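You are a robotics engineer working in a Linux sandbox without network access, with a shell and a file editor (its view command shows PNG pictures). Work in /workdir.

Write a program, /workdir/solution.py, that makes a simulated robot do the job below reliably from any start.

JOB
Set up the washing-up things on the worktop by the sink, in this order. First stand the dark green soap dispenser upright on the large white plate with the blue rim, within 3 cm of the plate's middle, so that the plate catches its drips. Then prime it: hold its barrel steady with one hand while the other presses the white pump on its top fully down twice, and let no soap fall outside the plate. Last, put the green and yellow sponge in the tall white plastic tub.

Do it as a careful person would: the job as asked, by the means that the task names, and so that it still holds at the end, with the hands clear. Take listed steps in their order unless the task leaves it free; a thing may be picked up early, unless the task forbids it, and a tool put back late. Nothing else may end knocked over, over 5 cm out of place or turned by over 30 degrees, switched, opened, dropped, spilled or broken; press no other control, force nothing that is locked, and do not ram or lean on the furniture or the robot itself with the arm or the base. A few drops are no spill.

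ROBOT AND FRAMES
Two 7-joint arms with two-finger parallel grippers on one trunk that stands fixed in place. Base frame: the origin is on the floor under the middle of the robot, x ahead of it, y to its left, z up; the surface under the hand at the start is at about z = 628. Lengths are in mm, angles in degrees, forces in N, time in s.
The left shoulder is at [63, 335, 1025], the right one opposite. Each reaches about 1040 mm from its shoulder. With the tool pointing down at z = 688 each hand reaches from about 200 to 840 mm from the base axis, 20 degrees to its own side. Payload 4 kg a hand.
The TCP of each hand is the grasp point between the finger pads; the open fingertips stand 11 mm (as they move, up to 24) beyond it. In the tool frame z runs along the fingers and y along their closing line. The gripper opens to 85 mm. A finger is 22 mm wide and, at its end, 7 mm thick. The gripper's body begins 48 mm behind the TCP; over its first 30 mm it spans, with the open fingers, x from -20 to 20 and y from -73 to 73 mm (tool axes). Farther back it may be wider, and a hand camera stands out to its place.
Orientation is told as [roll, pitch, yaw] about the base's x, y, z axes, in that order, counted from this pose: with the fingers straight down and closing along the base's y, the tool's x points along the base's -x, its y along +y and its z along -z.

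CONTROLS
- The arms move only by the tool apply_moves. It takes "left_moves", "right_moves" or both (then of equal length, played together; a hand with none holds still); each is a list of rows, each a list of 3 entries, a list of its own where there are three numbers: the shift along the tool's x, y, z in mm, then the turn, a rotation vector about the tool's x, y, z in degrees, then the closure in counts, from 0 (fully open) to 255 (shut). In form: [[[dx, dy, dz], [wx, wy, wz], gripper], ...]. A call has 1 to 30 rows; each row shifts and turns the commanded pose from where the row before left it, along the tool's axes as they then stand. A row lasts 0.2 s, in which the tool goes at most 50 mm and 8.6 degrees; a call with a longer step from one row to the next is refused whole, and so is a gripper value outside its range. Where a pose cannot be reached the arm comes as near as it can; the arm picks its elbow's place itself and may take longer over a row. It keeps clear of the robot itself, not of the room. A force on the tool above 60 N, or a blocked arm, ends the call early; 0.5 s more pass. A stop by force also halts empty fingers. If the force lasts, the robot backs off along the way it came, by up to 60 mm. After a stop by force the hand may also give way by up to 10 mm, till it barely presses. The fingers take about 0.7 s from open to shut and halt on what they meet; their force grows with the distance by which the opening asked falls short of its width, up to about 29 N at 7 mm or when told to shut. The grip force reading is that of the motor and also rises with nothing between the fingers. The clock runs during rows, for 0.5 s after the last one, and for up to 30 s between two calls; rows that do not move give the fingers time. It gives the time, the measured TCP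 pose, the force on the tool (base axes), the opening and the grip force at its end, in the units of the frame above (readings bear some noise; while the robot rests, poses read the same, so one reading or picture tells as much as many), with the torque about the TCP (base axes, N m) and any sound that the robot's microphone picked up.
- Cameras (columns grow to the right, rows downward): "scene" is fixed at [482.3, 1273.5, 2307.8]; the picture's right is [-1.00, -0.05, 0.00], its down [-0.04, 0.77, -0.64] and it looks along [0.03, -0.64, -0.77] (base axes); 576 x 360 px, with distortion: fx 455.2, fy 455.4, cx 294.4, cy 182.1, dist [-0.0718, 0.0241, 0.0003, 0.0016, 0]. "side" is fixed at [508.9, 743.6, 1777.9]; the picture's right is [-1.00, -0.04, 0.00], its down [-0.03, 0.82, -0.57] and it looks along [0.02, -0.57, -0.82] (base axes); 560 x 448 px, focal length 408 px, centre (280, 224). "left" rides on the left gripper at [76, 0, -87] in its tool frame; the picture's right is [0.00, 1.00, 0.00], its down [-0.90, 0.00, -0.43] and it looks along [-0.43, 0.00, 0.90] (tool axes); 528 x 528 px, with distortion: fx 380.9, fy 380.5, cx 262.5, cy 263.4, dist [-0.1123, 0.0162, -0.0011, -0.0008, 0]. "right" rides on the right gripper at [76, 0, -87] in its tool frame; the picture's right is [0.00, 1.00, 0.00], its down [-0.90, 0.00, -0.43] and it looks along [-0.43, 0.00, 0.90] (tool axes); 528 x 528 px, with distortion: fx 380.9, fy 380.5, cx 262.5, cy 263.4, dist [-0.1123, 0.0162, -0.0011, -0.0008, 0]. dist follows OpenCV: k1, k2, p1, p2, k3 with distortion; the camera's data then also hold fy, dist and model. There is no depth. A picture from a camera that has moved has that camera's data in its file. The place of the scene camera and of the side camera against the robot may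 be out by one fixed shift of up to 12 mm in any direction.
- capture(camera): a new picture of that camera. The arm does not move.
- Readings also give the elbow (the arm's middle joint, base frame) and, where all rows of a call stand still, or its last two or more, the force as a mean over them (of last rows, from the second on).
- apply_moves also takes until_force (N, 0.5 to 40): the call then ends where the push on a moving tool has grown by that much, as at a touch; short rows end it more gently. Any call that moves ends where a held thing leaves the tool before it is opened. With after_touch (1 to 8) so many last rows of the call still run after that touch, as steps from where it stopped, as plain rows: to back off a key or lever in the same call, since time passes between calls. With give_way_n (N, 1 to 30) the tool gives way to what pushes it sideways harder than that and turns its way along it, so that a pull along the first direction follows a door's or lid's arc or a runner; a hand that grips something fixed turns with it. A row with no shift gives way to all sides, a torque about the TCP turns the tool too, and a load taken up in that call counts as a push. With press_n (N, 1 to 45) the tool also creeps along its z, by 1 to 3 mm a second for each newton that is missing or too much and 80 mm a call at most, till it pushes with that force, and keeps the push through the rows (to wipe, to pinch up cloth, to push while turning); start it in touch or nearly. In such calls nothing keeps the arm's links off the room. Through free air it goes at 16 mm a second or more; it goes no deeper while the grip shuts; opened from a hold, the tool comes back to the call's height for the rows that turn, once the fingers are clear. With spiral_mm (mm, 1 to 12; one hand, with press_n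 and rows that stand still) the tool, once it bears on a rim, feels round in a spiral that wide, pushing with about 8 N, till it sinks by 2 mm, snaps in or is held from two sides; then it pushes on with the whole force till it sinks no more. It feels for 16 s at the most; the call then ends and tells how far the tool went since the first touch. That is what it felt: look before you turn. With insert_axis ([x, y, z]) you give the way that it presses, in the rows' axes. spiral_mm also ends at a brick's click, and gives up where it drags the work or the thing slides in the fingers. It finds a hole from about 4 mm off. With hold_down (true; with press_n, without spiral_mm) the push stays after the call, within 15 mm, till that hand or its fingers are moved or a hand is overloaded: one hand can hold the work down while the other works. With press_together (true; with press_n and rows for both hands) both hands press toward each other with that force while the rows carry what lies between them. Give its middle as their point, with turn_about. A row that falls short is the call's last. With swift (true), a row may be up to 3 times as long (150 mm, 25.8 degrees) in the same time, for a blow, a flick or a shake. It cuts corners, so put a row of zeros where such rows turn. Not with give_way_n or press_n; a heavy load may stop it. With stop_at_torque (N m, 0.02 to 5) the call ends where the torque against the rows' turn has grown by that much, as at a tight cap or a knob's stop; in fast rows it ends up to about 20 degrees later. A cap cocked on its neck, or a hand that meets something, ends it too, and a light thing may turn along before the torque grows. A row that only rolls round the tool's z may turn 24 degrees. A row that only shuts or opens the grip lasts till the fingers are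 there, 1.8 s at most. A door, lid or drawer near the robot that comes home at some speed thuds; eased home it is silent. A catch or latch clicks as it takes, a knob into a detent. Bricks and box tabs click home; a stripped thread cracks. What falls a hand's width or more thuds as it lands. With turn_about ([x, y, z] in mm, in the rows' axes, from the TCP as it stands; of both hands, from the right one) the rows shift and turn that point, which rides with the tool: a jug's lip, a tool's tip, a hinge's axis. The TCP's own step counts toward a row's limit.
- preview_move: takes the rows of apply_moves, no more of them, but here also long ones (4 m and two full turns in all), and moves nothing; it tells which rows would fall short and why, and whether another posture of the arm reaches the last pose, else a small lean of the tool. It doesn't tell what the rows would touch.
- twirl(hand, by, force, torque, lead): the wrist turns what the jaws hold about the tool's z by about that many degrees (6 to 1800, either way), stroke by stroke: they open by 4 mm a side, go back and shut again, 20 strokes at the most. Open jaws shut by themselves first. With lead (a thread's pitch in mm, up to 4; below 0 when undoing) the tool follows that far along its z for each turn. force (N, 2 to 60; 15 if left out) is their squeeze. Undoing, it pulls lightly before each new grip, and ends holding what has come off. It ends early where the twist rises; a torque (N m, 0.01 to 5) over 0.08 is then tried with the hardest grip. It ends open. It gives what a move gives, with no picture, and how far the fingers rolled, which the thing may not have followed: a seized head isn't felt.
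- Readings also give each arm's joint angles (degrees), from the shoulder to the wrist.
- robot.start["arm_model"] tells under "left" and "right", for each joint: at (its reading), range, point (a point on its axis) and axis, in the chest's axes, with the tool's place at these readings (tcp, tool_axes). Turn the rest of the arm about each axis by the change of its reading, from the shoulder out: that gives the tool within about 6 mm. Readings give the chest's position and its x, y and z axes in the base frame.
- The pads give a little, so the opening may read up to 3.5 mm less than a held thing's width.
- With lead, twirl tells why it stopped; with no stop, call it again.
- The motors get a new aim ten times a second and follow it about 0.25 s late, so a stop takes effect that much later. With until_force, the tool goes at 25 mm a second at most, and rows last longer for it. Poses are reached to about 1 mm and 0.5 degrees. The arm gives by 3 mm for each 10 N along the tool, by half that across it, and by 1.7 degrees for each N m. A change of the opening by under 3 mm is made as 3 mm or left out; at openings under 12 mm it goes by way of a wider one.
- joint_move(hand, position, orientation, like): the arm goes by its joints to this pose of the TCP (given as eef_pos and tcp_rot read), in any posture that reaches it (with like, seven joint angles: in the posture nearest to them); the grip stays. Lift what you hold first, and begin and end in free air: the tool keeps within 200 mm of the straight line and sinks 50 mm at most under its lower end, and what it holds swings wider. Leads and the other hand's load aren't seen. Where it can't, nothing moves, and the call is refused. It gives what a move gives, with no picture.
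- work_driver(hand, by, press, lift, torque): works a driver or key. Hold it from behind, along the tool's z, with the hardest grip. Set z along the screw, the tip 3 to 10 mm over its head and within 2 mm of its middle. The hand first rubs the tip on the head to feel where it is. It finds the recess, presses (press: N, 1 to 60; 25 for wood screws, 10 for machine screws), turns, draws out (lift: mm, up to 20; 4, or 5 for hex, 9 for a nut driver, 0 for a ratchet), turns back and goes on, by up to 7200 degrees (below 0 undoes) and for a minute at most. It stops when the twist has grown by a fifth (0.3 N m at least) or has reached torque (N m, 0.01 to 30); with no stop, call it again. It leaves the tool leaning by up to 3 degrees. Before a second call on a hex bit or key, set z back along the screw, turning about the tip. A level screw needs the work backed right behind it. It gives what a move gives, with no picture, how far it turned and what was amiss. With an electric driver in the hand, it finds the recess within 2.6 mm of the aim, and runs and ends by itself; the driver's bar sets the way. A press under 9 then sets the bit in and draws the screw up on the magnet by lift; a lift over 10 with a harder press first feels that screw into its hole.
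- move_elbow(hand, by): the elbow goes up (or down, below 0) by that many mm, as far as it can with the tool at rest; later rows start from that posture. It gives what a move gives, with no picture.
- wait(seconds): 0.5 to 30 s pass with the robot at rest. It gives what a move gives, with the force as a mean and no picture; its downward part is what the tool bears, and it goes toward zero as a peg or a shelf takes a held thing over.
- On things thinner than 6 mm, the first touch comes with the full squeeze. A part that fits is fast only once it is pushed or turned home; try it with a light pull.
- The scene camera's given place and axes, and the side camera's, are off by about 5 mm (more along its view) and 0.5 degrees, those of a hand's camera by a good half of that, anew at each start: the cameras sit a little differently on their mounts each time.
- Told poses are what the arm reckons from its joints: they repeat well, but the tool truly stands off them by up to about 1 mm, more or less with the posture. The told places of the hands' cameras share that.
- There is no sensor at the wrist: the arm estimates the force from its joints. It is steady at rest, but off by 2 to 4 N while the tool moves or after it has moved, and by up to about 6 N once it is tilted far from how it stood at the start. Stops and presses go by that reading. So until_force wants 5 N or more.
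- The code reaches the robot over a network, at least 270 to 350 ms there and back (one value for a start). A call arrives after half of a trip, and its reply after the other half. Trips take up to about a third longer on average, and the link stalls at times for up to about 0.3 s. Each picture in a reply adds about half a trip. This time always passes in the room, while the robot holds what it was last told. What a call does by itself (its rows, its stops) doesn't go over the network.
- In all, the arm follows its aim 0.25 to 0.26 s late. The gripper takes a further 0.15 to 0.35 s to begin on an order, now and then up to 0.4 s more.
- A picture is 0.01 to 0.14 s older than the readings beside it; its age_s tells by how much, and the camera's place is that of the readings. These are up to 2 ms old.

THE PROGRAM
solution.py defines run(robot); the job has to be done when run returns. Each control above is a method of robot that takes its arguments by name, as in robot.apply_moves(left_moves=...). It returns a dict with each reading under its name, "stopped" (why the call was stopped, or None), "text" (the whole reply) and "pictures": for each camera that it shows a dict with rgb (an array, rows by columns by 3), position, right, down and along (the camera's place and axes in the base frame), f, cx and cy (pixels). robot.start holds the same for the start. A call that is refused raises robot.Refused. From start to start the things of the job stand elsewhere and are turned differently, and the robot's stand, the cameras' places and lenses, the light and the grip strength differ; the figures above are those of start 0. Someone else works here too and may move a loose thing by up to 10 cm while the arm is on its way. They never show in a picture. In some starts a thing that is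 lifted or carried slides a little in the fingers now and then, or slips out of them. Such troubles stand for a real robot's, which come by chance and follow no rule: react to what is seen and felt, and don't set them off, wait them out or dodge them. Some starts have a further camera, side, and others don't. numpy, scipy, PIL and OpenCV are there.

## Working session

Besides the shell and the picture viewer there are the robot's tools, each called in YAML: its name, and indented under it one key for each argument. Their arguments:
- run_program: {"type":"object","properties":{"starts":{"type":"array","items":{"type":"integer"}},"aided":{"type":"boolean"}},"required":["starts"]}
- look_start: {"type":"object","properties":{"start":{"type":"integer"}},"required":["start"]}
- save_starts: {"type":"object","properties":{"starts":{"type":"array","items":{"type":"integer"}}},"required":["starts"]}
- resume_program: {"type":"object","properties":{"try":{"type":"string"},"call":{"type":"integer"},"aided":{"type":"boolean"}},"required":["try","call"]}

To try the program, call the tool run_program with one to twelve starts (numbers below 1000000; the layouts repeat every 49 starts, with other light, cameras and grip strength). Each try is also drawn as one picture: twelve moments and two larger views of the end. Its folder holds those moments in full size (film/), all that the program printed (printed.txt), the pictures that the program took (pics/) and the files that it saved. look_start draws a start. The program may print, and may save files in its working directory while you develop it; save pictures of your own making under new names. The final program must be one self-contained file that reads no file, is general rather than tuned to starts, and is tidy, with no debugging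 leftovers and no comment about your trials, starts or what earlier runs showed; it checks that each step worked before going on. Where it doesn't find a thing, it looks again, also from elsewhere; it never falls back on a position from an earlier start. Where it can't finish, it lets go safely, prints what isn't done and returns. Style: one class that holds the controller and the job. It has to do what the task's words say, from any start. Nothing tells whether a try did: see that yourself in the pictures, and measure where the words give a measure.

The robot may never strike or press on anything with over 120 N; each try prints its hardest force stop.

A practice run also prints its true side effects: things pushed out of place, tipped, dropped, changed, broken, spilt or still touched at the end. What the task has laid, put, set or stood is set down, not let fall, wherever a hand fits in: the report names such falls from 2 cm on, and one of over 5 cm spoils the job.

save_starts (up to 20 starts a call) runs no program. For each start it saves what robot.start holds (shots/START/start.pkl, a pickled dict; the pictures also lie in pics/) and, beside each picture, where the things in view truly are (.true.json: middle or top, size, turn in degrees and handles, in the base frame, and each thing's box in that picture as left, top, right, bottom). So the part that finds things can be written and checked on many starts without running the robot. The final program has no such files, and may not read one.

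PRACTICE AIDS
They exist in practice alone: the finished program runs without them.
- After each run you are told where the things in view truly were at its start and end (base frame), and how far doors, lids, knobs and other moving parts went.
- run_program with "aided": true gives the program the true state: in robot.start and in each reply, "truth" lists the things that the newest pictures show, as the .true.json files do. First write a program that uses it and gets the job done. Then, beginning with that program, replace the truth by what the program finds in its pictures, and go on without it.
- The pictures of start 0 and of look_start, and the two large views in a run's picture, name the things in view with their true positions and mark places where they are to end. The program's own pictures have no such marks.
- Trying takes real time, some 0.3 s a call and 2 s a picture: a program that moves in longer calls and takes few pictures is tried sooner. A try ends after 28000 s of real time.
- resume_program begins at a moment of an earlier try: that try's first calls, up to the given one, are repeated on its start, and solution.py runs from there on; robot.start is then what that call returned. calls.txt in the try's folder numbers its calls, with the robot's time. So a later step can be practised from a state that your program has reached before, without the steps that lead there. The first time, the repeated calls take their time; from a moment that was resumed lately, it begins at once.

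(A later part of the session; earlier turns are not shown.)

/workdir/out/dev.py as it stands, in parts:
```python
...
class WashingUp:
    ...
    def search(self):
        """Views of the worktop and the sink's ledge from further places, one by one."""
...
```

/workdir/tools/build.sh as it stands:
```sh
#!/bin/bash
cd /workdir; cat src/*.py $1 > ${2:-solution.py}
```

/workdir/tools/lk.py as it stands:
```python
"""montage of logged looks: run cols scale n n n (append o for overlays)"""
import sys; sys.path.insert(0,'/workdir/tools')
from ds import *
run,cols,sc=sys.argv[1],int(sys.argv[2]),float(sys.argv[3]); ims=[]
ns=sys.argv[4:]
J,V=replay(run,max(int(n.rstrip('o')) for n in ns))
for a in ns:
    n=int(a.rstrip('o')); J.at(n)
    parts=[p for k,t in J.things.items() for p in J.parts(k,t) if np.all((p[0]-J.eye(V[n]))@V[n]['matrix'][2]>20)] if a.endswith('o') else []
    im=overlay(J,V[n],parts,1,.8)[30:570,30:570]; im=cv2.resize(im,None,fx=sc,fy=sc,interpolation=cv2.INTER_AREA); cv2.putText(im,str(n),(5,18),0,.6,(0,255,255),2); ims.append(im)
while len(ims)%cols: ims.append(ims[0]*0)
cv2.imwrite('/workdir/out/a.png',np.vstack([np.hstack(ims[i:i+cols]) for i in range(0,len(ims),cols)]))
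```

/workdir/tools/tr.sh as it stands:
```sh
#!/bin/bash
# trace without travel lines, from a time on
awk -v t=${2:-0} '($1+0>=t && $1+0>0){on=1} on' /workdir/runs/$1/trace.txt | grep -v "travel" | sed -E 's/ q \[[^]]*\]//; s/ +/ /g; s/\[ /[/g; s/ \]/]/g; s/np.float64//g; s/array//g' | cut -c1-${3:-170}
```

run_program:
  starts: [52,209,210,212,213,215,216,218,220,221,223,224]

```text
start 52: the program ran to its end; ended at 279 s after 128 calls; force stops 0; side effects: none; picture: runs/021_start52/film.png
truly, at the start (base frame, mm): dish soap dispenser middle [764.0, -154.0, 875.0], turned -134.0 degrees; dinner plate middle [587.0, 340.0, 824.0], turned -179.0 degrees; soap pump middle [757.0, -148.0, 965.0], slid to -0.0 (shut 0.0, open 14.0); sponge middle [284.0, 208.0, 826.0]; white tub middle [755.0, 55.0, 875.0], turned -90.0 degrees; sink tap spout middle [692.0, -562.0, 1154.0], turned to 0.0 degrees (shut 0.0, open 60.0); muddy lime middle [420.0, 135.0, 829.0], turned -90.0 degrees; muddy lime middle [370.0, 75.0, 828.0], turned -90.0 degrees
truly, at the end (base frame, mm): dish soap dispenser middle [585.0, 340.0, 879.0], turned -128.0 degrees; dinner plate middle [587.0, 340.0, 824.0], turned -179.0 degrees; soap pump middle [578.0, 346.0, 969.0], slid to -0.0 (shut 0.0, open 14.0); sponge middle [753.0, 54.0, 861.0]; white tub middle [755.0, 55.0, 875.0], turned -90.0 degrees; opened fish sauce bottle cap middle [720.0, 610.0, 1004.0], turned -90.0 degrees; dish brush middle [350.0, 510.0, 830.0], turned -85.0 degrees; muddy lime middle [420.0, 135.0, 829.0], turned -90.0 degrees; opened fish sauce bottle middle [720.0, 610.0, 910.0], turned -90.0 degrees; bag of lemons middle [744.0, -298.0, 1236.0], turned -90.0 degrees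; tall glass middle [650.0, 44.0, 868.0], turned -90.0 degrees; sink tap spout middle [692.0, -562.0, 1154.0], turned to 0.0 degrees (shut 0.0, open 60.0); muddy lime middle [370.0, 75.0, 828.0], turned -90.0 degrees
truly, parts that move: soap pump slides from 0 (shut) to 14 (open) mm: -0 at the start, -0 to 14 on the way, -0 at the end; sink tap spout turns from 0 (shut) to 60 (open) degrees: 0 at the start, 0 to 0 on the way, 0 at the end; sink tap lever turns from 0 (shut) to 40 (open) degrees: -0 at the start, -0 to -0 on the way, -0 at the end; top window-side drawer slides from 0 (shut) to 360 (open) mm: -0 at the start, -0 to -0 on the way, -0 at the end
Done.

start 209: the program ran to its end; ended at 314 s after 142 calls; force stops 0; side effects: none; picture: runs/021_start209/film.png
truly, at the start (base frame, mm): dish soap dispenser middle [762.0, -157.0, 875.0], turned -113.0 degrees; dinner plate middle [627.0, 384.0, 824.0], turned 85.0 degrees; soap pump middle [753.0, -154.0, 965.0], slid to -0.0 (shut 0.0, open 14.0); sponge middle [376.0, 242.0, 826.0]; white tub middle [755.0, 92.0, 875.0], turned -90.0 degrees; muddy lime middle [420.0, 172.0, 829.0], turned -90.0 degrees; sink tap spout middle [692.0, -562.0, 1154.0], turned to 0.0 degrees (shut 0.0, open 60.0); muddy lime middle [370.0, 112.0, 828.0], turned -90.0 degrees; dish brush middle [350.0, 510.0, 830.0], turned -85.0 degrees; tall glass middle [650.0, 81.0, 868.0], turned -90.0 degrees
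truly, at the end (base frame, mm): dish soap dispenser middle [633.0, 384.0, 879.0], turned 160.0 degrees; dinner plate middle [627.0, 384.0, 824.0], turned 85.0 degrees; soap pump middle [636.0, 393.0, 969.0], slid to -0.0 (shut 0.0, open 14.0); sponge middle [761.0, 90.0, 861.0]; white tub middle [755.0, 92.0, 875.0], turned -90.0 degrees; opened fish sauce bottle cap middle [720.0, 610.0, 1004.0], turned -90.0 degrees; opened fish sauce bottle middle [720.0, 610.0, 910.0], turned -90.0 degrees; dish brush middle [350.0, 510.0, 830.0], turned -85.0 degrees; muddy lime middle [420.0, 172.0, 829.0], turned -90.0 degrees; bag of lemons middle [744.0, -298.0, 1236.0], turned -90.0 degrees; tall glass middle [650.0, 81.0, 868.0], turned -90.0 degrees; sink tap spout middle [692.0, -562.0, 1154.0], turned to 0.0 degrees (shut 0.0, open 60.0); mung bean jar lid middle [710.0, 730.0, 915.0], turned -90.0 degrees
truly, parts that move: soap pump slides from 0 (shut) to 14 (open) mm: -0 at the start, -0 to 14 on the way, -0 at the end; sink tap spout turns from 0 (shut) to 60 (open) degrees: 0 at the start, 0 to 0 on the way, 0 at the end; sink tap lever turns from 0 (shut) to 40 (open) degrees: -0 at the start, -0 to -0 on the way, -0 at the end
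Done.

start 210: the program ran to its end; ended at 286 s after 134 calls; force stops 0; side effects: none; picture: runs/021_start210/film.png
truly, at the start (base frame, mm): dish soap dispenser middle [767.0, -156.0, 875.0], turned 30.0 degrees; dinner plate middle [519.0, 390.0, 824.0], turned -179.0 degrees; soap pump middle [772.0, -164.0, 965.0], slid to -0.0 (shut 0.0, open 14.0); sponge middle [295.0, 255.0, 826.0]; white tub middle [726.0, 217.0, 875.0], turned 169.0 degrees; muddy lime middle [370.0, 113.0, 828.0], turned -90.0 degrees; sink tap spout middle [692.0, -562.0, 1154.0], turned to 0.0 degrees (shut 0.0, open 60.0); muddy lime middle [420.0, 173.0, 829.0], turned -90.0 degrees; tall glass middle [650.0, 82.0, 868.0], turned -90.0 degrees
truly, at the end (base frame, mm): dish soap dispenser middle [518.0, 390.0, 879.0], turned 90.0 degrees; dinner plate middle [519.0, 390.0, 824.0], turned -179.0 degrees; soap pump middle [527.0, 390.0, 969.0], slid to -0.0 (shut 0.0, open 14.0); sponge middle [728.0, 216.0, 861.0]; white tub middle [726.0, 217.0, 875.0], turned 169.0 degrees; dish brush middle [350.0, 510.0, 830.0], turned -85.0 degrees; opened fish sauce bottle cap middle [720.0, 610.0, 1004.0], turned -90.0 degrees; muddy lime middle [420.0, 173.0, 829.0], turned -90.0 degrees; bag of lemons middle [744.0, -298.0, 1236.0], turned -90.0 degrees; opened fish sauce bottle middle [720.0, 610.0, 910.0], turned -90.0 degrees; sink tap spout middle [692.0, -562.0, 1154.0], turned to 0.0 degrees (shut 0.0, open 60.0); muddy lime middle [370.0, 113.0, 828.0], turned -90.0 degrees
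truly, parts that move: soap pump slides from 0 (shut) to 14 (open) mm: -0 at the start, -0 to 14 on the way, -0 at the end; sink tap spout turns from 0 (shut) to 60 (open) degrees: 0 at the start, 0 to 0 on the way, 0 at the end; sink tap lever turns from 0 (shut) to 40 (open) degrees: -0 at the start, -0 to -0 on the way, -0 at the end; top window-side drawer slides from 0 (shut) to 360 (open) mm: -0 at the start, -0 to -0 on the way, -0 at the end
Done.

start 212: the program ran to its end; ended at 294 s after 130 calls; force stops 0; side effects: none; picture: runs/021_start212/film.png
truly, at the start (base frame, mm): dish soap dispenser middle [746.0, -139.0, 875.0], turned 83.0 degrees; dinner plate middle [675.0, 408.0, 824.0], turned 13.0 degrees; soap pump middle [755.0, -140.0, 965.0], slid to -0.0 (shut 0.0, open 14.0); sponge middle [302.0, 224.0, 826.0]; white tub middle [709.0, 185.0, 875.0], turned -3.0 degrees; muddy lime middle [420.0, 146.0, 829.0], turned -90.0 degrees; muddy lime middle [370.0, 86.0, 828.0], turned -90.0 degrees; bag of chayote middle [745.0, -70.0, 1234.0], turned -90.0 degrees; bag of lemons middle [744.0, -248.0, 1236.0], turned -90.0 degrees
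truly, at the end (base frame, mm): dish soap dispenser middle [672.0, 412.0, 879.0], turned 110.0 degrees; dinner plate middle [675.0, 408.0, 824.0], turned 13.0 degrees; soap pump middle [681.0, 415.0, 969.0], slid to -0.0 (shut 0.0, open 14.0); sponge middle [707.0, 188.0, 861.0]; white tub middle [709.0, 185.0, 875.0], turned -3.0 degrees; opened fish sauce bottle cap middle [720.0, 660.0, 1004.0], turned -90.0 degrees; opened fish sauce bottle middle [720.0, 660.0, 910.0], turned -90.0 degrees; sink tap spout middle [692.0, -512.0, 1154.0], turned to 0.0 degrees (shut 0.0, open 60.0); bag of lemons middle [744.0, -248.0, 1236.0], turned -90.0 degrees; dish brush middle [350.0, 560.0, 830.0], turned -85.0 degrees
truly, parts that move: soap pump slides from 0 (shut) to 14 (open) mm: -0 at the start, -0 to 14 on the way, -0 at the end; sink tap spout turns from 0 (shut) to 60 (open) degrees: 0 at the start, 0 to 0 on the way, 0 at the end; sink tap lever turns from 0 (shut) to 40 (open) degrees: -0 at the start, -0 to -0 on the way, -0 at the end; top window-side drawer slides from 0 (shut) to 360 (open) mm: -0 at the start, -0 to -0 on the way, -0 at the end
Done.

start 213: the program ran to its end; ended at 278 s after 134 calls; force stops 0; side effects: none; picture: runs/021_start213/film.png
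truly, at the start (base frame, mm): dish soap dispenser middle [758.0, -238.0, 875.0], turned 35.0 degrees; dinner plate middle [713.0, 300.0, 824.0], turned -159.0 degrees; soap pump middle [763.0, -246.0, 965.0], slid to -0.0 (shut 0.0, open 14.0); sponge middle [307.0, 193.0, 826.0]; white tub middle [755.0, 66.0, 875.0], turned -90.0 degrees; bag of chayote middle [745.0, -170.0, 1234.0], turned -90.0 degrees; bag of lemons middle [744.0, -348.0, 1236.0], turned -90.0 degrees; muddy lime middle [370.0, 86.0, 828.0], turned -90.0 degrees; muddy lime middle [420.0, 146.0, 829.0], turned -90.0 degrees
truly, at the end (base frame, mm): dish soap dispenser middle [715.0, 301.0, 879.0], turned 61.0 degrees; dinner plate middle [713.0, 300.0, 824.0], turned -159.0 degrees; soap pump middle [723.0, 297.0, 969.0], slid to -0.0 (shut 0.0, open 14.0); sponge middle [757.0, 64.0, 861.0]; white tub middle [755.0, 66.0, 875.0], turned -90.0 degrees; opened fish sauce bottle cap middle [720.0, 560.0, 1004.0], turned -90.0 degrees; opened fish sauce bottle middle [720.0, 560.0, 910.0], turned -90.0 degrees; tall glass middle [650.0, 55.0, 868.0], turned -90.0 degrees; bag of lemons middle [744.0, -348.0, 1236.0], turned -90.0 degrees; muddy lime middle [420.0, 146.0, 829.0], turned -90.0 degrees; mung bean jar lid middle [710.0, 680.0, 915.0], turned -90.0 degrees; bag of chayote middle [745.0, -170.0, 1234.0], turned -90.0 degrees
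truly, parts that move: soap pump slides from 0 (shut) to 14 (open) mm: -0 at the start, -0 to 14 on the way, -0 at the end; sink tap spout turns from 0 (shut) to 60 (open) degrees: 0 at the start, 0 to 0 on the way, 0 at the end; sink tap lever turns from 0 (shut) to 40 (open) degrees: -0 at the start, -0 to -0 on the way, -0 at the end; top window-side drawer slides from 0 (shut) to 360 (open) mm: -0 at the start, -0 to -0 on the way, -0 at the end
Done.

start 215: the program ran to its end; ended at 272 s after 125 calls; force stops 0; side effects: none; picture: runs/021_start215/film.png
truly, at the start (base frame, mm): dish soap dispenser middle [771.0, -170.0, 875.0], turned -172.0 degrees; dinner plate middle [711.0, 321.0, 824.0], turned 116.0 degrees; soap pump middle [770.0, -161.0, 965.0], slid to -0.0 (shut 0.0, open 14.0); sponge middle [326.0, 269.0, 826.0]; white tub middle [755.0, 57.0, 875.0], turned -90.0 degrees; bag of chayote middle [745.0, -120.0, 1234.0], turned -90.0 degrees; bag of lemons middle [744.0, -298.0, 1236.0], turned -90.0 degrees; muddy lime middle [370.0, 77.0, 828.0], turned -90.0 degrees; muddy lime middle [420.0, 137.0, 829.0], turned -90.0 degrees; tall glass middle [650.0, 46.0, 868.0], turned -90.0 degrees
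truly, at the end (base frame, mm): dish soap dispenser middle [710.0, 323.0, 879.0], turned -165.0 degrees; dinner plate middle [711.0, 321.0, 824.0], turned 116.0 degrees; soap pump middle [707.0, 332.0, 969.0], slid to -0.0 (shut 0.0, open 14.0); sponge middle [753.0, 57.0, 861.0]; white tub middle [755.0, 57.0, 875.0], turned -90.0 degrees; opened fish sauce bottle cap middle [720.0, 610.0, 1004.0], turned -90.0 degrees; opened fish sauce bottle middle [720.0, 610.0, 910.0], turned -90.0 degrees; tall glass middle [650.0, 46.0, 868.0], turned -90.0 degrees; bag of lemons middle [744.0, -298.0, 1236.0], turned -90.0 degrees; sink tap spout middle [692.0, -562.0, 1154.0], turned to 0.0 degrees (shut 0.0, open 60.0); muddy lime middle [420.0, 137.0, 829.0], turned -90.0 degrees
truly, parts that move: soap pump slides from 0 (shut) to 14 (open) mm: -0 at the start, -0 to 14 on the way, -0 at the end; sink tap spout turns from 0 (shut) to 60 (open) degrees: 0 at the start, 0 to 0 on the way, 0 at the end; sink tap lever turns from 0 (shut) to 40 (open) degrees: -0 at the start, -0 to -0 on the way, -0 at the end; top window-side drawer slides from 0 (shut) to 360 (open) mm: -0 at the start, -0 to -0 on the way, -0 at the end
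Done.

start 216: the program ran to its end; ended at 308 s after 150 calls; force stops 0; side effects: none; picture: runs/021_start216/film.png
truly, at the start (base frame, mm): dish soap dispenser middle [756.0, -167.0, 875.0], turned 89.0 degrees; dinner plate middle [540.0, 331.0, 824.0], turned 179.0 degrees; soap pump middle [765.0, -167.0, 965.0], slid to -0.0 (shut 0.0, open 14.0); sponge middle [492.0, 156.0, 826.0]; white tub middle [747.0, 298.0, 875.0], turned 88.0 degrees; muddy lime middle [370.0, 129.0, 828.0], turned -90.0 degrees; muddy lime middle [420.0, 189.0, 829.0], turned -90.0 degrees; sink tap spout middle [692.0, -562.0, 1154.0], turned to 0.0 degrees (shut 0.0, open 60.0); tall glass middle [650.0, 98.0, 868.0], turned -90.0 degrees
truly, at the end (base frame, mm): dish soap dispenser middle [540.0, 331.0, 879.0], turned 118.0 degrees; dinner plate middle [540.0, 331.0, 824.0], turned 179.0 degrees; soap pump middle [548.0, 335.0, 969.0], slid to -0.0 (shut 0.0, open 14.0); sponge middle [751.0, 298.0, 861.0]; white tub middle [747.0, 298.0, 875.0], turned 88.0 degrees; muddy lime middle [420.0, 189.0, 829.0], turned -90.0 degrees; dish brush middle [350.0, 510.0, 830.0], turned -85.0 degrees; opened fish sauce bottle cap middle [720.0, 610.0, 1004.0], turned -90.0 degrees; muddy lime middle [370.0, 129.0, 828.0], turned -90.0 degrees; tall glass middle [650.0, 98.0, 868.0], turned -90.0 degrees; bag of lemons middle [744.0, -298.0, 1236.0], turned -90.0 degrees; sink tap spout middle [692.0, -562.0, 1154.0], turned to 0.0 degrees (shut 0.0, open 60.0); opened fish sauce bottle middle [720.0, 610.0, 910.0], turned -90.0 degrees
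truly, parts that move: soap pump slides from 0 (shut) to 14 (open) mm: -0 at the start, -0 to 14 on the way, -0 at the end; sink tap spout turns from 0 (shut) to 60 (open) degrees: 0 at the start, 0 to 0 on the way, 0 at the end; sink tap lever turns from 0 (shut) to 40 (open) degrees: -0 at the start, -0 to -0 on the way, -0 at the end; top window-side drawer slides from 0 (shut) to 360 (open) mm: -0 at the start, -0 to -0 on the way, -0 at the end
Setback: the dispenser is no longer where it was.
Done.

start 218: the program ran to its end; ended at 285 s after 136 calls; force stops 0; side effects: none; picture: runs/021_start218/film.png
truly, at the start (base frame, mm): dish soap dispenser middle [839.0, -173.0, 875.0], turned 86.0 degrees; dinner plate middle [656.0, 404.0, 824.0], turned -175.0 degrees; soap pump middle [848.0, -174.0, 965.0], slid to -0.0 (shut 0.0, open 14.0); sponge middle [480.0, 369.0, 826.0]; white tub middle [703.0, -4.0, 875.0], turned -14.0 degrees; muddy lime middle [420.0, 191.0, 828.0], turned -90.0 degrees; muddy lime middle [470.0, 251.0, 829.0], turned -90.0 degrees; tall glass middle [700.0, 160.0, 868.0], turned -90.0 degrees; dish brush middle [400.0, 510.0, 830.0], turned -85.0 degrees; bag of chayote middle [795.0, -120.0, 1234.0], turned -90.0 degrees
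truly, at the end (base frame, mm): dish soap dispenser middle [662.0, 416.0, 879.0], turned 123.0 degrees; dinner plate middle [656.0, 404.0, 824.0], turned -175.0 degrees; soap pump middle [670.0, 421.0, 969.0], slid to -0.0 (shut 0.0, open 14.0); sponge middle [703.0, -3.0, 861.0]; white tub middle [703.0, -4.0, 875.0], turned -14.0 degrees; opened fish sauce bottle cap middle [770.0, 610.0, 1004.0], turned -90.0 degrees; opened fish sauce bottle middle [770.0, 610.0, 910.0], turned -90.0 degrees; muddy lime middle [470.0, 251.0, 829.0], turned -90.0 degrees; dish brush middle [400.0, 510.0, 830.0], turned -85.0 degrees; tall glass middle [700.0, 160.0, 868.0], turned -90.0 degrees; muddy lime middle [420.0, 191.0, 828.0], turned -90.0 degrees; mung bean jar lid middle [760.0, 730.0, 915.0], turned -90.0 degrees
truly, parts that move: soap pump slides from 0 (shut) to 14 (open) mm: -0 at the start, -0 to 14 on the way, -0 at the end; sink tap spout turns from 0 (shut) to 60 (open) degrees: 0 at the start, 0 to 0 on the way, 0 at the end; sink tap lever turns from 0 (shut) to 40 (open) degrees: -0 at the start, -0 to -0 on the way, -0 at the end; top window-side drawer slides from 0 (shut) to 360 (open) mm: -0 at the start, -0 to -0 on the way, -0 at the end; tomato ketchup bottle flip lid turns from 0 (shut) to 150 (open) degrees: -0 at the start, -0 to -0 on the way, -0 at the end
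Done.

start 220: the program ran to its end; ended at 276 s after 129 calls; force stops 0; side effects: none; picture: runs/021_start220/film.png
truly, at the start (base frame, mm): dish soap dispenser middle [801.0, -206.0, 875.0], turned 116.0 degrees; dinner plate middle [685.0, 388.0, 824.0], turned -45.0 degrees; soap pump middle [809.0, -202.0, 965.0], slid to -0.0 (shut 0.0, open 14.0); sponge middle [455.0, 273.0, 826.0]; white tub middle [805.0, 69.0, 875.0], turned -90.0 degrees; muddy lime middle [420.0, 89.0, 828.0], turned -90.0 degrees; muddy lime middle [470.0, 149.0, 829.0], turned -90.0 degrees; sink tap spout middle [742.0, -562.0, 1154.0], turned to 0.0 degrees (shut 0.0, open 60.0)
truly, at the end (base frame, mm): dish soap dispenser middle [684.0, 392.0, 879.0], turned 155.0 degrees; dinner plate middle [685.0, 388.0, 824.0], turned -45.0 degrees; soap pump middle [688.0, 401.0, 969.0], slid to -0.0 (shut 0.0, open 14.0); sponge middle [813.0, 68.0, 861.0]; white tub middle [805.0, 69.0, 875.0], turned -90.0 degrees; tall glass middle [700.0, 58.0, 868.0], turned -90.0 degrees; bag of chayote middle [795.0, -120.0, 1234.0], turned -90.0 degrees; muddy lime middle [420.0, 89.0, 828.0], turned -90.0 degrees; opened fish sauce bottle cap middle [770.0, 610.0, 1004.0], turned -90.0 degrees; muddy lime middle [470.0, 149.0, 829.0], turned -90.0 degrees; bag of lemons middle [794.0, -298.0, 1236.0], turned -90.0 degrees; opened fish sauce bottle middle [770.0, 610.0, 910.0], turned -90.0 degrees; dish brush middle [400.0, 510.0, 830.0], turned -85.0 degrees; rice bowl middle [815.0, -332.0, 842.0], turned -90.0 degrees; rice bowl middle [490.0, -222.0, 656.0], turned -90.0 degrees; noodle bowl middle [660.0, -243.0, 668.0], turned -90.0 degrees
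truly, parts that move: soap pump slides from 0 (shut) to 14 (open) mm: -0 at the start, -0 to 14 on the way, -0 at the end; sink tap spout turns from 0 (shut) to 60 (open) degrees: 0 at the start, 0 to 0 on the way, 0 at the end; sink tap lever turns from 0 (shut) to 40 (open) degrees: -0 at the start, -0 to -0 on the way, -0 at the end; top window-side drawer slides from 0 (shut) to 360 (open) mm: -0 at the start, -0 to -0 on the way, -0 at the end
Done.

start 221: the program ran to its end; ended at 312 s after 137 calls; force stops 0; side effects: none; picture: runs/021_start221/film.png
truly, at the start (base frame, mm): dish soap dispenser middle [765.0, -136.0, 875.0], turned 167.0 degrees; dinner plate middle [524.0, 444.0, 824.0], turned -180.0 degrees; soap pump middle [767.0, -127.0, 965.0], slid to -0.0 (shut 0.0, open 14.0); sponge middle [302.0, 281.0, 826.0]; white tub middle [702.0, 28.0, 875.0], turned 169.0 degrees; sink tap spout middle [692.0, -562.0, 1154.0], turned to 0.0 degrees (shut 0.0, open 60.0); muddy lime middle [420.0, 234.0, 829.0], turned -90.0 degrees; muddy lime middle [370.0, 174.0, 828.0], turned -90.0 degrees; dish brush middle [350.0, 510.0, 830.0], turned -85.0 degrees; tall glass middle [650.0, 143.0, 868.0], turned -90.0 degrees
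truly, at the end (base frame, mm): dish soap dispenser middle [523.0, 445.0, 879.0], turned -160.0 degrees; dinner plate middle [524.0, 444.0, 824.0], turned -180.0 degrees; soap pump middle [520.0, 454.0, 969.0], slid to -0.0 (shut 0.0, open 14.0); sponge middle [704.0, 26.0, 861.0]; white tub middle [702.0, 28.0, 875.0], turned 169.0 degrees; opened fish sauce bottle cap middle [720.0, 610.0, 1004.0], turned -90.0 degrees; dish brush middle [350.0, 510.0, 830.0], turned -85.0 degrees; muddy lime middle [420.0, 234.0, 829.0], turned -90.0 degrees; opened fish sauce bottle middle [720.0, 610.0, 910.0], turned -90.0 degrees; bag of lemons middle [744.0, -298.0, 1236.0], turned -90.0 degrees; muddy lime middle [370.0, 174.0, 828.0], turned -90.0 degrees; sink tap spout middle [692.0, -562.0, 1154.0], turned to 0.0 degrees (shut 0.0, open 60.0); mung bean jar lid middle [710.0, 730.0, 915.0], turned -90.0 degrees; tall glass middle [650.0, 143.0, 868.0], turned -90.0 degrees
truly, parts that move: soap pump slides from 0 (shut) to 14 (open) mm: -0 at the start, -0 to 14 on the way, -0 at the end; sink tap spout turns from 0 (shut) to 60 (open) degrees: 0 at the start, 0 to 0 on the way, 0 at the end; sink tap lever turns from 0 (shut) to 40 (open) degrees: -0 at the start, -0 to -0 on the way, -0 at the end; top window-side drawer slides from 0 (shut) to 360 (open) mm: -0 at the start, -0 to -0 on the way, -0 at the end; tomato ketchup bottle flip lid turns from 0 (shut) to 150 (open) degrees: -0 at the start, -0 to -0 on the way, -0 at the end
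Setback: the left hand missed the sponge.
Done.

start 223: the program ran to its end; ended at 296 s after 138 calls; force stops 0; side effects: none; picture: runs/021_start223/film.png
truly, at the start (base frame, mm): dish soap dispenser middle [777.0, -257.0, 875.0], turned 119.0 degrees; dinner plate middle [614.0, 284.0, 824.0], turned -133.0 degrees; soap pump middle [785.0, -253.0, 965.0], slid to -0.0 (shut 0.0, open 14.0); sponge middle [522.0, 43.0, 826.0]; white tub middle [755.0, -5.0, 875.0], turned -90.0 degrees; muddy lime middle [420.0, 75.0, 829.0], turned -90.0 degrees; muddy lime middle [370.0, 15.0, 828.0], turned -90.0 degrees; tall glass middle [650.0, -16.0, 868.0], turned -90.0 degrees; bag of chayote middle [745.0, -170.0, 1234.0], turned -90.0 degrees; dish brush middle [350.0, 460.0, 830.0], turned -85.0 degrees
truly, at the end (base frame, mm): dish soap dispenser middle [616.0, 285.0, 879.0], turned 166.0 degrees; dinner plate middle [614.0, 284.0, 824.0], turned -133.0 degrees; soap pump middle [618.0, 294.0, 969.0], slid to -0.0 (shut 0.0, open 14.0); sponge middle [764.0, -8.0, 861.0]; white tub middle [755.0, -5.0, 875.0], turned -90.0 degrees; bag of chayote middle [745.0, -170.0, 1234.0], turned -90.0 degrees; bag of lemons middle [744.0, -348.0, 1236.0], turned -90.0 degrees; tall glass middle [650.0, -16.0, 868.0], turned -90.0 degrees; rice bowl middle [765.0, -382.0, 842.0], turned -90.0 degrees; opened fish sauce bottle cap middle [720.0, 560.0, 1004.0], turned -90.0 degrees; noodle bowl middle [610.0, -293.0, 668.0], turned -90.0 degrees; muddy lime middle [370.0, 15.0, 828.0], turned -90.0 degrees; opened fish sauce bottle middle [720.0, 560.0, 910.0], turned -90.0 degrees; dish brush middle [350.0, 460.0, 830.0], turned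 -85.0 degrees; muddy lime middle [420.0, 75.0, 829.0], turned -90.0 degrees; sink tap spout middle [692.0, -612.0, 1154.0], turned to 0.0 degrees (shut 0.0, open 60.0)
truly, parts that move: soap pump slides from 0 (shut) to 14 (open) mm: -0 at the start, -0 to 14 on the way, -0 at the end; sink tap spout turns from 0 (shut) to 60 (open) degrees: 0 at the start, 0 to 0 on the way, 0 at the end; sink tap lever turns from 0 (shut) to 40 (open) degrees: -0 at the start, -0 to -0 on the way, -0 at the end
Done.

start 224: the program ran to its end; ended at 274 s after 127 calls; force stops 0; side effects: none; picture: runs/021_start224/film.png
truly, at the start (base frame, mm): dish soap dispenser middle [780.0, -175.0, 875.0], turned 144.0 degrees; dinner plate middle [521.0, 242.0, 824.0], turned 85.0 degrees; soap pump middle [786.0, -168.0, 965.0], slid to -0.0 (shut 0.0, open 14.0); sponge middle [351.0, 115.0, 826.0]; white tub middle [728.0, 182.0, 875.0], turned 68.0 degrees; bag of lemons middle [744.0, -298.0, 1236.0], turned -90.0 degrees; bag of chayote middle [745.0, -120.0, 1234.0], turned -90.0 degrees; muddy lime middle [370.0, -29.0, 828.0], turned -90.0 degrees; muddy lime middle [420.0, 31.0, 829.0], turned -90.0 degrees; tall glass middle [650.0, -60.0, 868.0], turned -90.0 degrees
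truly, at the end (base frame, mm): dish soap dispenser middle [527.0, 238.0, 879.0], turned 145.0 degrees; dinner plate middle [521.0, 242.0, 824.0], turned 85.0 degrees; soap pump middle [532.0, 246.0, 969.0], slid to -0.0 (shut 0.0, open 14.0); sponge middle [727.0, 182.0, 861.0]; white tub middle [728.0, 182.0, 875.0], turned 68.0 degrees; muddy lime middle [420.0, 31.0, 829.0], turned -90.0 degrees; dish brush middle [350.0, 510.0, 830.0], turned -85.0 degrees; bag of lemons middle [744.0, -298.0, 1236.0], turned -90.0 degrees; sink tap spout middle [692.0, -562.0, 1154.0], turned to 0.0 degrees (shut 0.0, open 60.0); muddy lime middle [370.0, -29.0, 828.0], turned -90.0 degrees
truly, parts that move: soap pump slides from 0 (shut) to 14 (open) mm: -0 at the start, -0 to 14 on the way, -0 at the end; sink tap spout turns from 0 (shut) to 60 (open) degrees: 0 at the start, 0 to 0 on the way, 0 at the end; sink tap lever turns from 0 (shut) to 40 (open) degrees: -0 at the start, -0 to -0 on the way, -0 at the end; top window-side drawer slides from 0 (shut) to 360 (open) mm: -0 at the start, -0 to -0 on the way, -0 at the end
Done.
```

```bash
cd /workdir; tools/tr.sh 021_start221 0 150 | grep -B12 -A12 RECOVER; echo; tools/tr.sh 021_start216 0 150 | grep -B3 RECOVER; echo; tools/tr.sh 021_start218 55 130 | head -32
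```

```text
215.2 stand_up/let_go/set_gap l [343.5 294.4 884.3 72.8 -42.] F [-2.5, -1.6, 3.8] g 83.3 0.0 
217.5 stand_sponge/stand_up/slide l [362.8 350.8 903.9 72.2 -41.9] F [-1.7, -0.9, 2.3] g 83.3 0.0 
218.6 stand_sponge/stand_up/set_gap l [362.9 350.6 903.8 72.2 -41.9] F [-1.5, -1.2, 2.5] g 83.3 0.0 
look 22 left
 find tub True [702.7 29.1 810.] 0.93 
look 23 left
 find sponge True [340.8 286.3 856.5] 0.84 (0, ([1., 0., 0.]))
look 24 left
 find sponge True [340.5 286.2 856.5] 0.87 (0, ([1., 0., 0.]))
237.5 put_sponge_in_tub/grip_from_above/set_gap l [340.9 286.5 977.9 -16.9 -12.1] F [-0.4, -0.4, 2.9] g 52.1 0.2 
240.0 put_sponge_in_tub/grip_from_above/slide l [340.3 286.3 908.5 -16.9 -12.2] F [-0.4, 0.7, 2.8] g 52.1 0.1 
241.8 grip_from_above/take_hold/set_gap l [340.6 286.3 908.7 -16.9 -12.1] F [-0.9, 0.6, 3.1] g 14.3 11.0 
RECOVER the left hand missed the sponge stow_sponge/put_sponge_in_tub/grip_from_above/take_hold
243.5 recover/let_go/set_gap l [340.5 286.3 908.8 -16.9 -12.1] F [-0.8, 0.5, 2.5] g 85.0 0.1 
244.5 recover/let_go/set_gap r [330. -335.1 1130.4 -0. 45.] F [-2.8, -2.8, 0.5] g 85.0 0.1 
look 25 left
 find tub True [702.6 29.2 810.] 0.93 
look 26 left
 find sponge True [340.8 286.3 856.5] 0.8 (0, ([1., 0., 0.]))
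look 27 left
 find sponge True [340.1 286. 856.5] 0.87 (0, ([1., 0., 0.]))
263.4 put_sponge_in_tub/grip_from_above/set_gap l [341.1 286.6 977.7 -17.4 -12.2] F [-2.7, 0.8, 1.8] g 52.5 0.0 
265.9 put_sponge_in_tub/grip_from_above/slide l [339.5 285.8 908.1 -17.9 -12.] F [-1.9, 0.5, 0.8] g 52.5 0.2 
267.7 grip_from_above/take_hold/set_gap l [339.6 285.8 908.6 -17.9 -11.9] F [-1.9, 0.7, 1.5] g 21.3 5.3 
269.4 put_sponge_in_tub/grip_from_above/slide l [339.9 285.6 933.9 -17.9 -11.9] F [-1.6, -1.0, -0.6] g 21.3 5.4 

 on plate None
look 9 right
 find dispenser True [776.3 -194.3 814.] 0.84 (118, ([0., 0., 1.]))
RECOVER the dispenser is no longer where it was stand_dispenser/grip_barrel

look 9 right
 find dispenser True [840.1 -171.8 814.] 0.83 (30, ([0., 0., 1.]))
63.4 stand_dispenser/grip_barrel/slide r [836.9 -172.5 877.6 3.3 70.] F [-1.2, 0.4, 3.0] g 85.1 0.0 
65.5 grip_barrel/take_hold/set_gap r [836.9 -172.5 877.8 3.4 70.] F [-1.3, 0.1, 3.0] g 72.7 21.5 
68.0 stand_dispenser/lift_dispenser/slide r [823.4 -171.8 892.1 3.3 69.9] F [0.0, -0.4, -1.7] g 72.4 20.5 
look 10 right
 slip [-7.9 7.9 2.3] 0.81 hang 75.2
73.8 lower_onto_plate/carry/slide r [612.2 -118.4 926. 22. 69.2] F [-1.8, -0.2, -1.3] g 72.0 19.9 
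77.6 lower_onto_plate/carry/slide r [541.6 138.5 944.8 36.5 67.5] F [0.4, 0.3, 0.0] g 71.6 19.0 
81.5 lower_onto_plate/carry/slide r [655.6 406.6 933.7 41.8 70.1] F [0.2, -0.6, -0.3] g 71.3 18.8 
look 11 left
 find plate True [654.1 405.9 810.] 0.72 
look 12 right
 slip [-15. 27.5 20.2] 0.52 hang 95.5
86.1 lower_onto_plate/set_down/slide r [655.9 406.6 913. 41.8 70.3] F [0.8, 0.3, 4.6] g 71.3 18.2 
87.2 lower_onto_plate/set_down/slide r [657. 406.6 912.6 41.9 70.8] F [2.3, 0.6, 10.3] g 71.3 18.6 
look 13 left
 find plate True [654.2 406.2 810.] 0.74 
90.5 stand_dispenser/let_go/set_gap r [657.1 406.7 912.7 41.9 70.8] F [-1.2, -0.3, 4.4] g 85.1 0.0 
93.5 run/stand_dispenser/slide r [600.3 356.2 906.2 41.9 70.1] F [0.4, 0.3, 3.9] g 85.1 0.0 
95.3 run/stand_dispenser/slide r [600.9 357.4 916.1 42. 70.4] F [-0.3, -0.6, 4.2] g 85.1 0.1 
look 14 left
 find plate True [654.6 406.7 810.] 0.88 
 on plate (([663.7, 416.5, 818.]), (0.71), 34)
look 15 right
 find dispenser True [662.4 415. 818.] 0.79 (78, ([0., 0., 1.]))
106.8 hold_barrel/grip_barrel/slide r [663.6 416.7 882.2 50.8 69.8] F [0.8, -1.5, 4.5] g 85.1 0.0 
108.8 grip_barrel/take_hold/set_gap r [663.5 416.5 882.7 51. 70.] F [2.3, -2.3, 6.9] g 73.3 21.9 
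110.9 run/prime/set_gap l [604.2 400.8 1146.4 7. 14.8] F [2.2, 0.6, -1.6] g 0.0 17.8 
114.8 run/prime/slide l [662.6 417.3 1016.3 0.1 0.] F [0.1, 0.2, 1.0] g 0.0 18.1 
117.6 prime/press_pump/nudge l [663.6 416.6 999.8 -0. 0.4] F [-2.5, -0.3, 10.3] g 0.0 11.7 
118.7 prime/press_pump/nudge l [663.6 416.6 998.3 -0. 0.5] F [-4.5, 0.3, 12.5] g 0.0 11.7 
```

```bash
cd /workdir && cat > tools/sl.py <<'E'
import re,sys,glob
for p in [p for a in sys.argv[1:] for p in sorted(glob.glob(f'/workdir/runs/{a}*/trace.txt'))]:
    out=[]; on=False
    for l in open(p):
        if 'take_hold/set_gap r' in l and not out: on=True
        if on and 'let_go' in l: break
        if on:
            m=re.search(r' g ([\d.]+) ([\d.]+)',l)
            if m: out.append(m[1]+(f'({m[2]})' if not out else ''))
            if 'slip' in l: out.append(re.sub(r'\s+',' ',l.strip()[5:]))
    print(p.split('/')[3],' '.join(out))
E
python tools/sl.py 015 021; tools/build.sh "" out/dev.py; python tools/lk.py 021_start218 4 0.7 9o 10o 12o 13
```

```text
015_start168 73.2(19.8) 73.2 [2. 1.1 0.9] 0.82 hang 63.5 73.2 73.2 73.2 73.2 [2.7 1.4 2.3] 0.75 hang 63.5 73.2 73.2 73.2
015_start193 72.8(34.4) 72.8 [ 0.3 -0.9 1. ] 0.82 hang 69.1 72.8 71.9 71.9 71.9 [-4.1 -2.3 1.5] 0.81 hang 73.4 71.9 71.9 71.9
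015_start206 72.7(37.3) 72.7 [ 1. -0.5 -0.2] 0.75 hang 64.0 72.7 72.7 72.7 [0.2 1.8 0.4] 0.78 hang 65.5 72.7 72.7 72.7
015_start52 72.9(36.5) 72.9 [-1.8 4. 2.4] 0.73 hang 68.8 58.5 7.5
015_start53 72.8(21.0) 72.8 [ 1.8 0.7 -0.3] 0.82 hang 64.3 72.8 72.8 72.8 [2.4 0.6 0. ] 0.77 hang 63.4 72.8 72.8 72.8
015_start60 73.2(40.3) 73.2 [1. 0.3 0.6] 0.77 hang 64.8 73.2 73.2 73.2 [ 1.3 -0.5 0.9] 0.79 hang 64.4 73.2 73.2 73.2
021_start209 73.3(32.2) 73.3 [0.5 0.3 0.1] 0.79 hang 64.7 73.3 73.3 73.3 [0.6 1.3 0.7] 0.78 hang 64.9 73.3 73.3 73.3
021_start210 73.3(26.3) 73.3 [ 0.7 0.5 -1.1] 0.82 hang 64.5 73.3 73.3 73.3 [1.8 1.5 0.4] 0.79 hang 63.3 73.3 73.3 73.3
021_start212 73.1(30.3) 73.1 [2.3 1.9 1.7] 0.77 hang 64.4 72.9 72.5 72.5 [-1.2 5.1 2.1] 0.83 hang 69.2 72.5 72.5 72.5 72.5
021_start213 73.3(31.5) 73.3 [ 0.4 1.1 -0.3] 0.82 hang 64.7 73.3 73.3 73.3 [1.6 2.3 0.5] 0.81 hang 63.9 73.3 73.3 73.3
021_start215 73.2(39.3) 73.2 [ 0.1 3.9 -0.4] 0.82 hang 66.5 73.2 72.8 72.0 [-9.5 11.1 4.2] 0.77 hang 80.2 72.0
021_start216 73.3(41.5) 73.3 [ 1.8 -1.3 2. ] 0.86 hang 63.9 73.3 73.3 73.3 [ 1.4 -0. 1.1] 0.87 hang 64.1 73.3 73.3 73.3
021_start218 72.7(21.5) 72.4 [-7.9 7.9 2.3] 0.81 hang 75.2 72.0 71.6 71.3 [-15. 27.5 20.2] 0.52 hang 95.5 71.3 71.3
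021_start220 73.2(21.5) 73.2 [ 0.8 0. -0.3] 0.87 hang 64.1 73.2 73.2 73.2 [2.6 0.5 0.7] 0.86 hang 62.7 73.2 73.2 73.2
021_start221 72.8(26.7) 72.8 [-0.1 -2.8 -1.7] 0.86 hang 65.1 72.8 72.8 72.8 [ 3.8 -1.4 4.8] 0.71 hang 63.5 72.8 72.8 72.8
021_start223 73.1(23.9) 73.1 [ 1.1 -0.1 1.5] 0.81 hang 65.0 73.1 73.1 73.1 [2. 3.3 2.1] 0.85 hang 65.6 73.1 73.1 73.1
021_start224 73.1(39.8) 73.1 [2.1 1. 0.8] 0.83 hang 62.9 71.8 71.8 69.6 [2.1 1. 0.8] 0.08 hang 63.2 69.6 69.6
021_start52 72.9(36.4) 72.9 [ 3. -2.4 2.5] 0.72 hang 62.3 72.3 72.3 72.3 [-2.4 2.9 2.1] 0.82 hang 68.9 72.3 72.3 72.3 72.3
```

View /workdir/out/a.png

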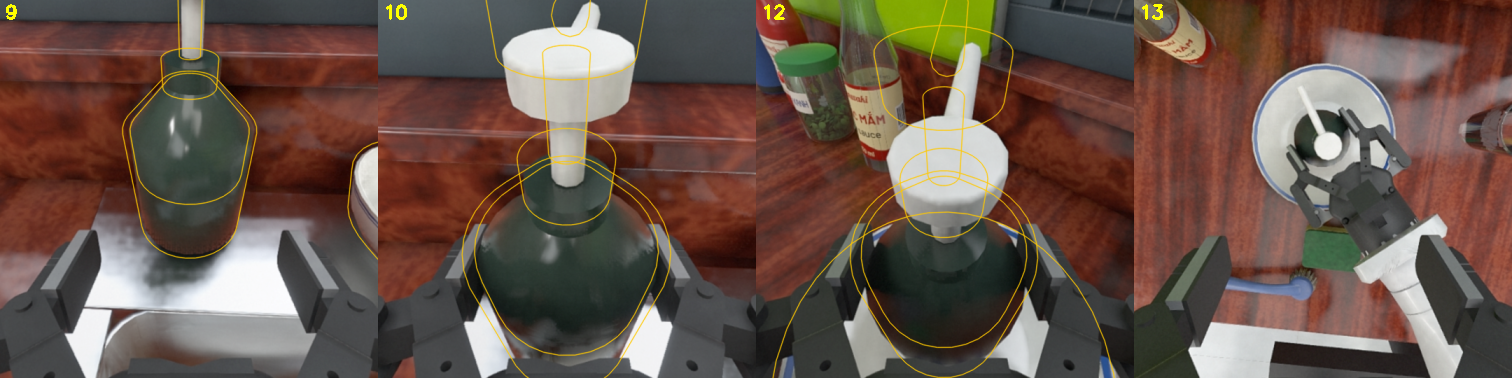

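```bash
cd /workdir && tools/tr.sh 021_start224 55 150 | sed -n 3,22p; tools/tr.sh 021_start215 55 150 | sed -n 3,18p; python tools/lk.py 021_start224 4 0.7 10o 11 12o 13
```

```text
64.0 stand_dispenser/grip_barrel/slide r [779.6 -173.5 878.2 18. 69.7] F [-2.7, 0.8, 3.4] g 85.0 0.1 
66.1 grip_barrel/take_hold/set_gap r [779.7 -173.9 878.1 18. 69.7] F [-3.3, 0.7, 3.4] g 73.1 39.8 
68.1 stand_dispenser/lift_dispenser/slide r [774.9 -173.6 893.8 17.9 69.6] F [-2.3, 1.3, 0.5] g 73.1 39.0 
look 10 right
 slip [2.1 1. 0.8] 0.83 hang 62.9
73.2 lower_onto_plate/carry/slide r [561.8 -172.3 908.8 44.6 66.9] F [-1.5, 1.4, -2.0] g 71.8 38.7 
76.2 lower_onto_plate/carry/slide r [521.7 36.6 936.7 52.4 67.5] F [-1.0, 1.2, -1.2] g 71.8 38.7 
80.0 lower_onto_plate/carry/slide r [522.1 242.1 923.5 45. 69.9] F [-2.0, 1.9, -1.4] g 69.6 31.7 
look 11 left
 find plate True [522.2 243. 810.] 0.8 
look 12 right
 slip [2.1 1. 0.8] 0.08 hang 63.2
83.2 lower_onto_plate/set_down/slide r [523.3 242.4 917.7 45.1 70.] F [-2.6, 1.4, 1.4] g 69.6 31.6 stopped in row 5 (right hand): the force on the too
84.8 lower_onto_plate/set_down/slide r [522.8 242.3 917.6 45.2 70.] F [-2.2, 1.1, 2.3] g 69.6 39.7 stopped in row 4 (right hand): the force on the too
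look 13 left
 find plate True [521.9 242.4 810.] 0.8 
87.7 stand_dispenser/let_go/set_gap r [522.2 242.6 917. 45. 69.9] F [-0.9, 0.8, 3.9] g 85.0 0.0 
90.1 run/stand_dispenser/slide r [468.6 189.9 918.6 45. 69.8] F [-2.1, 1.3, 4.0] g 85.0 0.0 
look 14 left
 find plate True [522.3 242.8 810.] 0.93 
62.5 stand_dispenser/grip_barrel/slide r [768.3 -170.5 878.7 27.2 69.8] F [0.8, -2.6, 1.0] g 85.2 0.1 
64.6 grip_barrel/take_hold/set_gap r [768.4 -170.8 878.9 27.1 69.8] F [1.0, -3.2, 0.5] g 73.2 39.3 
66.6 stand_dispenser/lift_dispenser/slide r [768.7 -171.3 894.2 27.1 69.7] F [-0.1, -2.0, -3.1] g 73.2 39.3 
look 10 right
 slip [0.1 3.9 -0.4] 0.82 hang 66.5
72.0 lower_onto_plate/carry/slide r [570.8 -49. 922.1 30. 69.1] F [0.9, -2.7, -2.8] g 73.2 39.7 
75.6 lower_onto_plate/carry/slide r [536.3 134.4 936.4 9.3 68.4] F [-0.2, -3.9, -1.9] g 72.8 37.1 
79.0 lower_onto_plate/carry/slide r [709.2 320.7 926.7 41.8 70.1] F [1.0, -1.5, -1.4] g 72.0 35.2 
look 11 left
 find plate True [708.4 320.8 810.] 0.8 
look 12 right
 slip [-9.5 11.1 4.2] 0.77 hang 80.2
84.0 lower_onto_plate/set_down/slide r [708.5 320.6 893. 41.8 70.1] F [0.2, -2.6, 0.2] g 72.0 35.1 
look 13 left
 find plate True [708.8 320.7 810.] 0.83 
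86.0 stand_dispenser/let_go/set_gap r [708.6 321. 894. 41.9 70.1] F [0.9, -1.7, 2.9] g 85.2 0.2 
```

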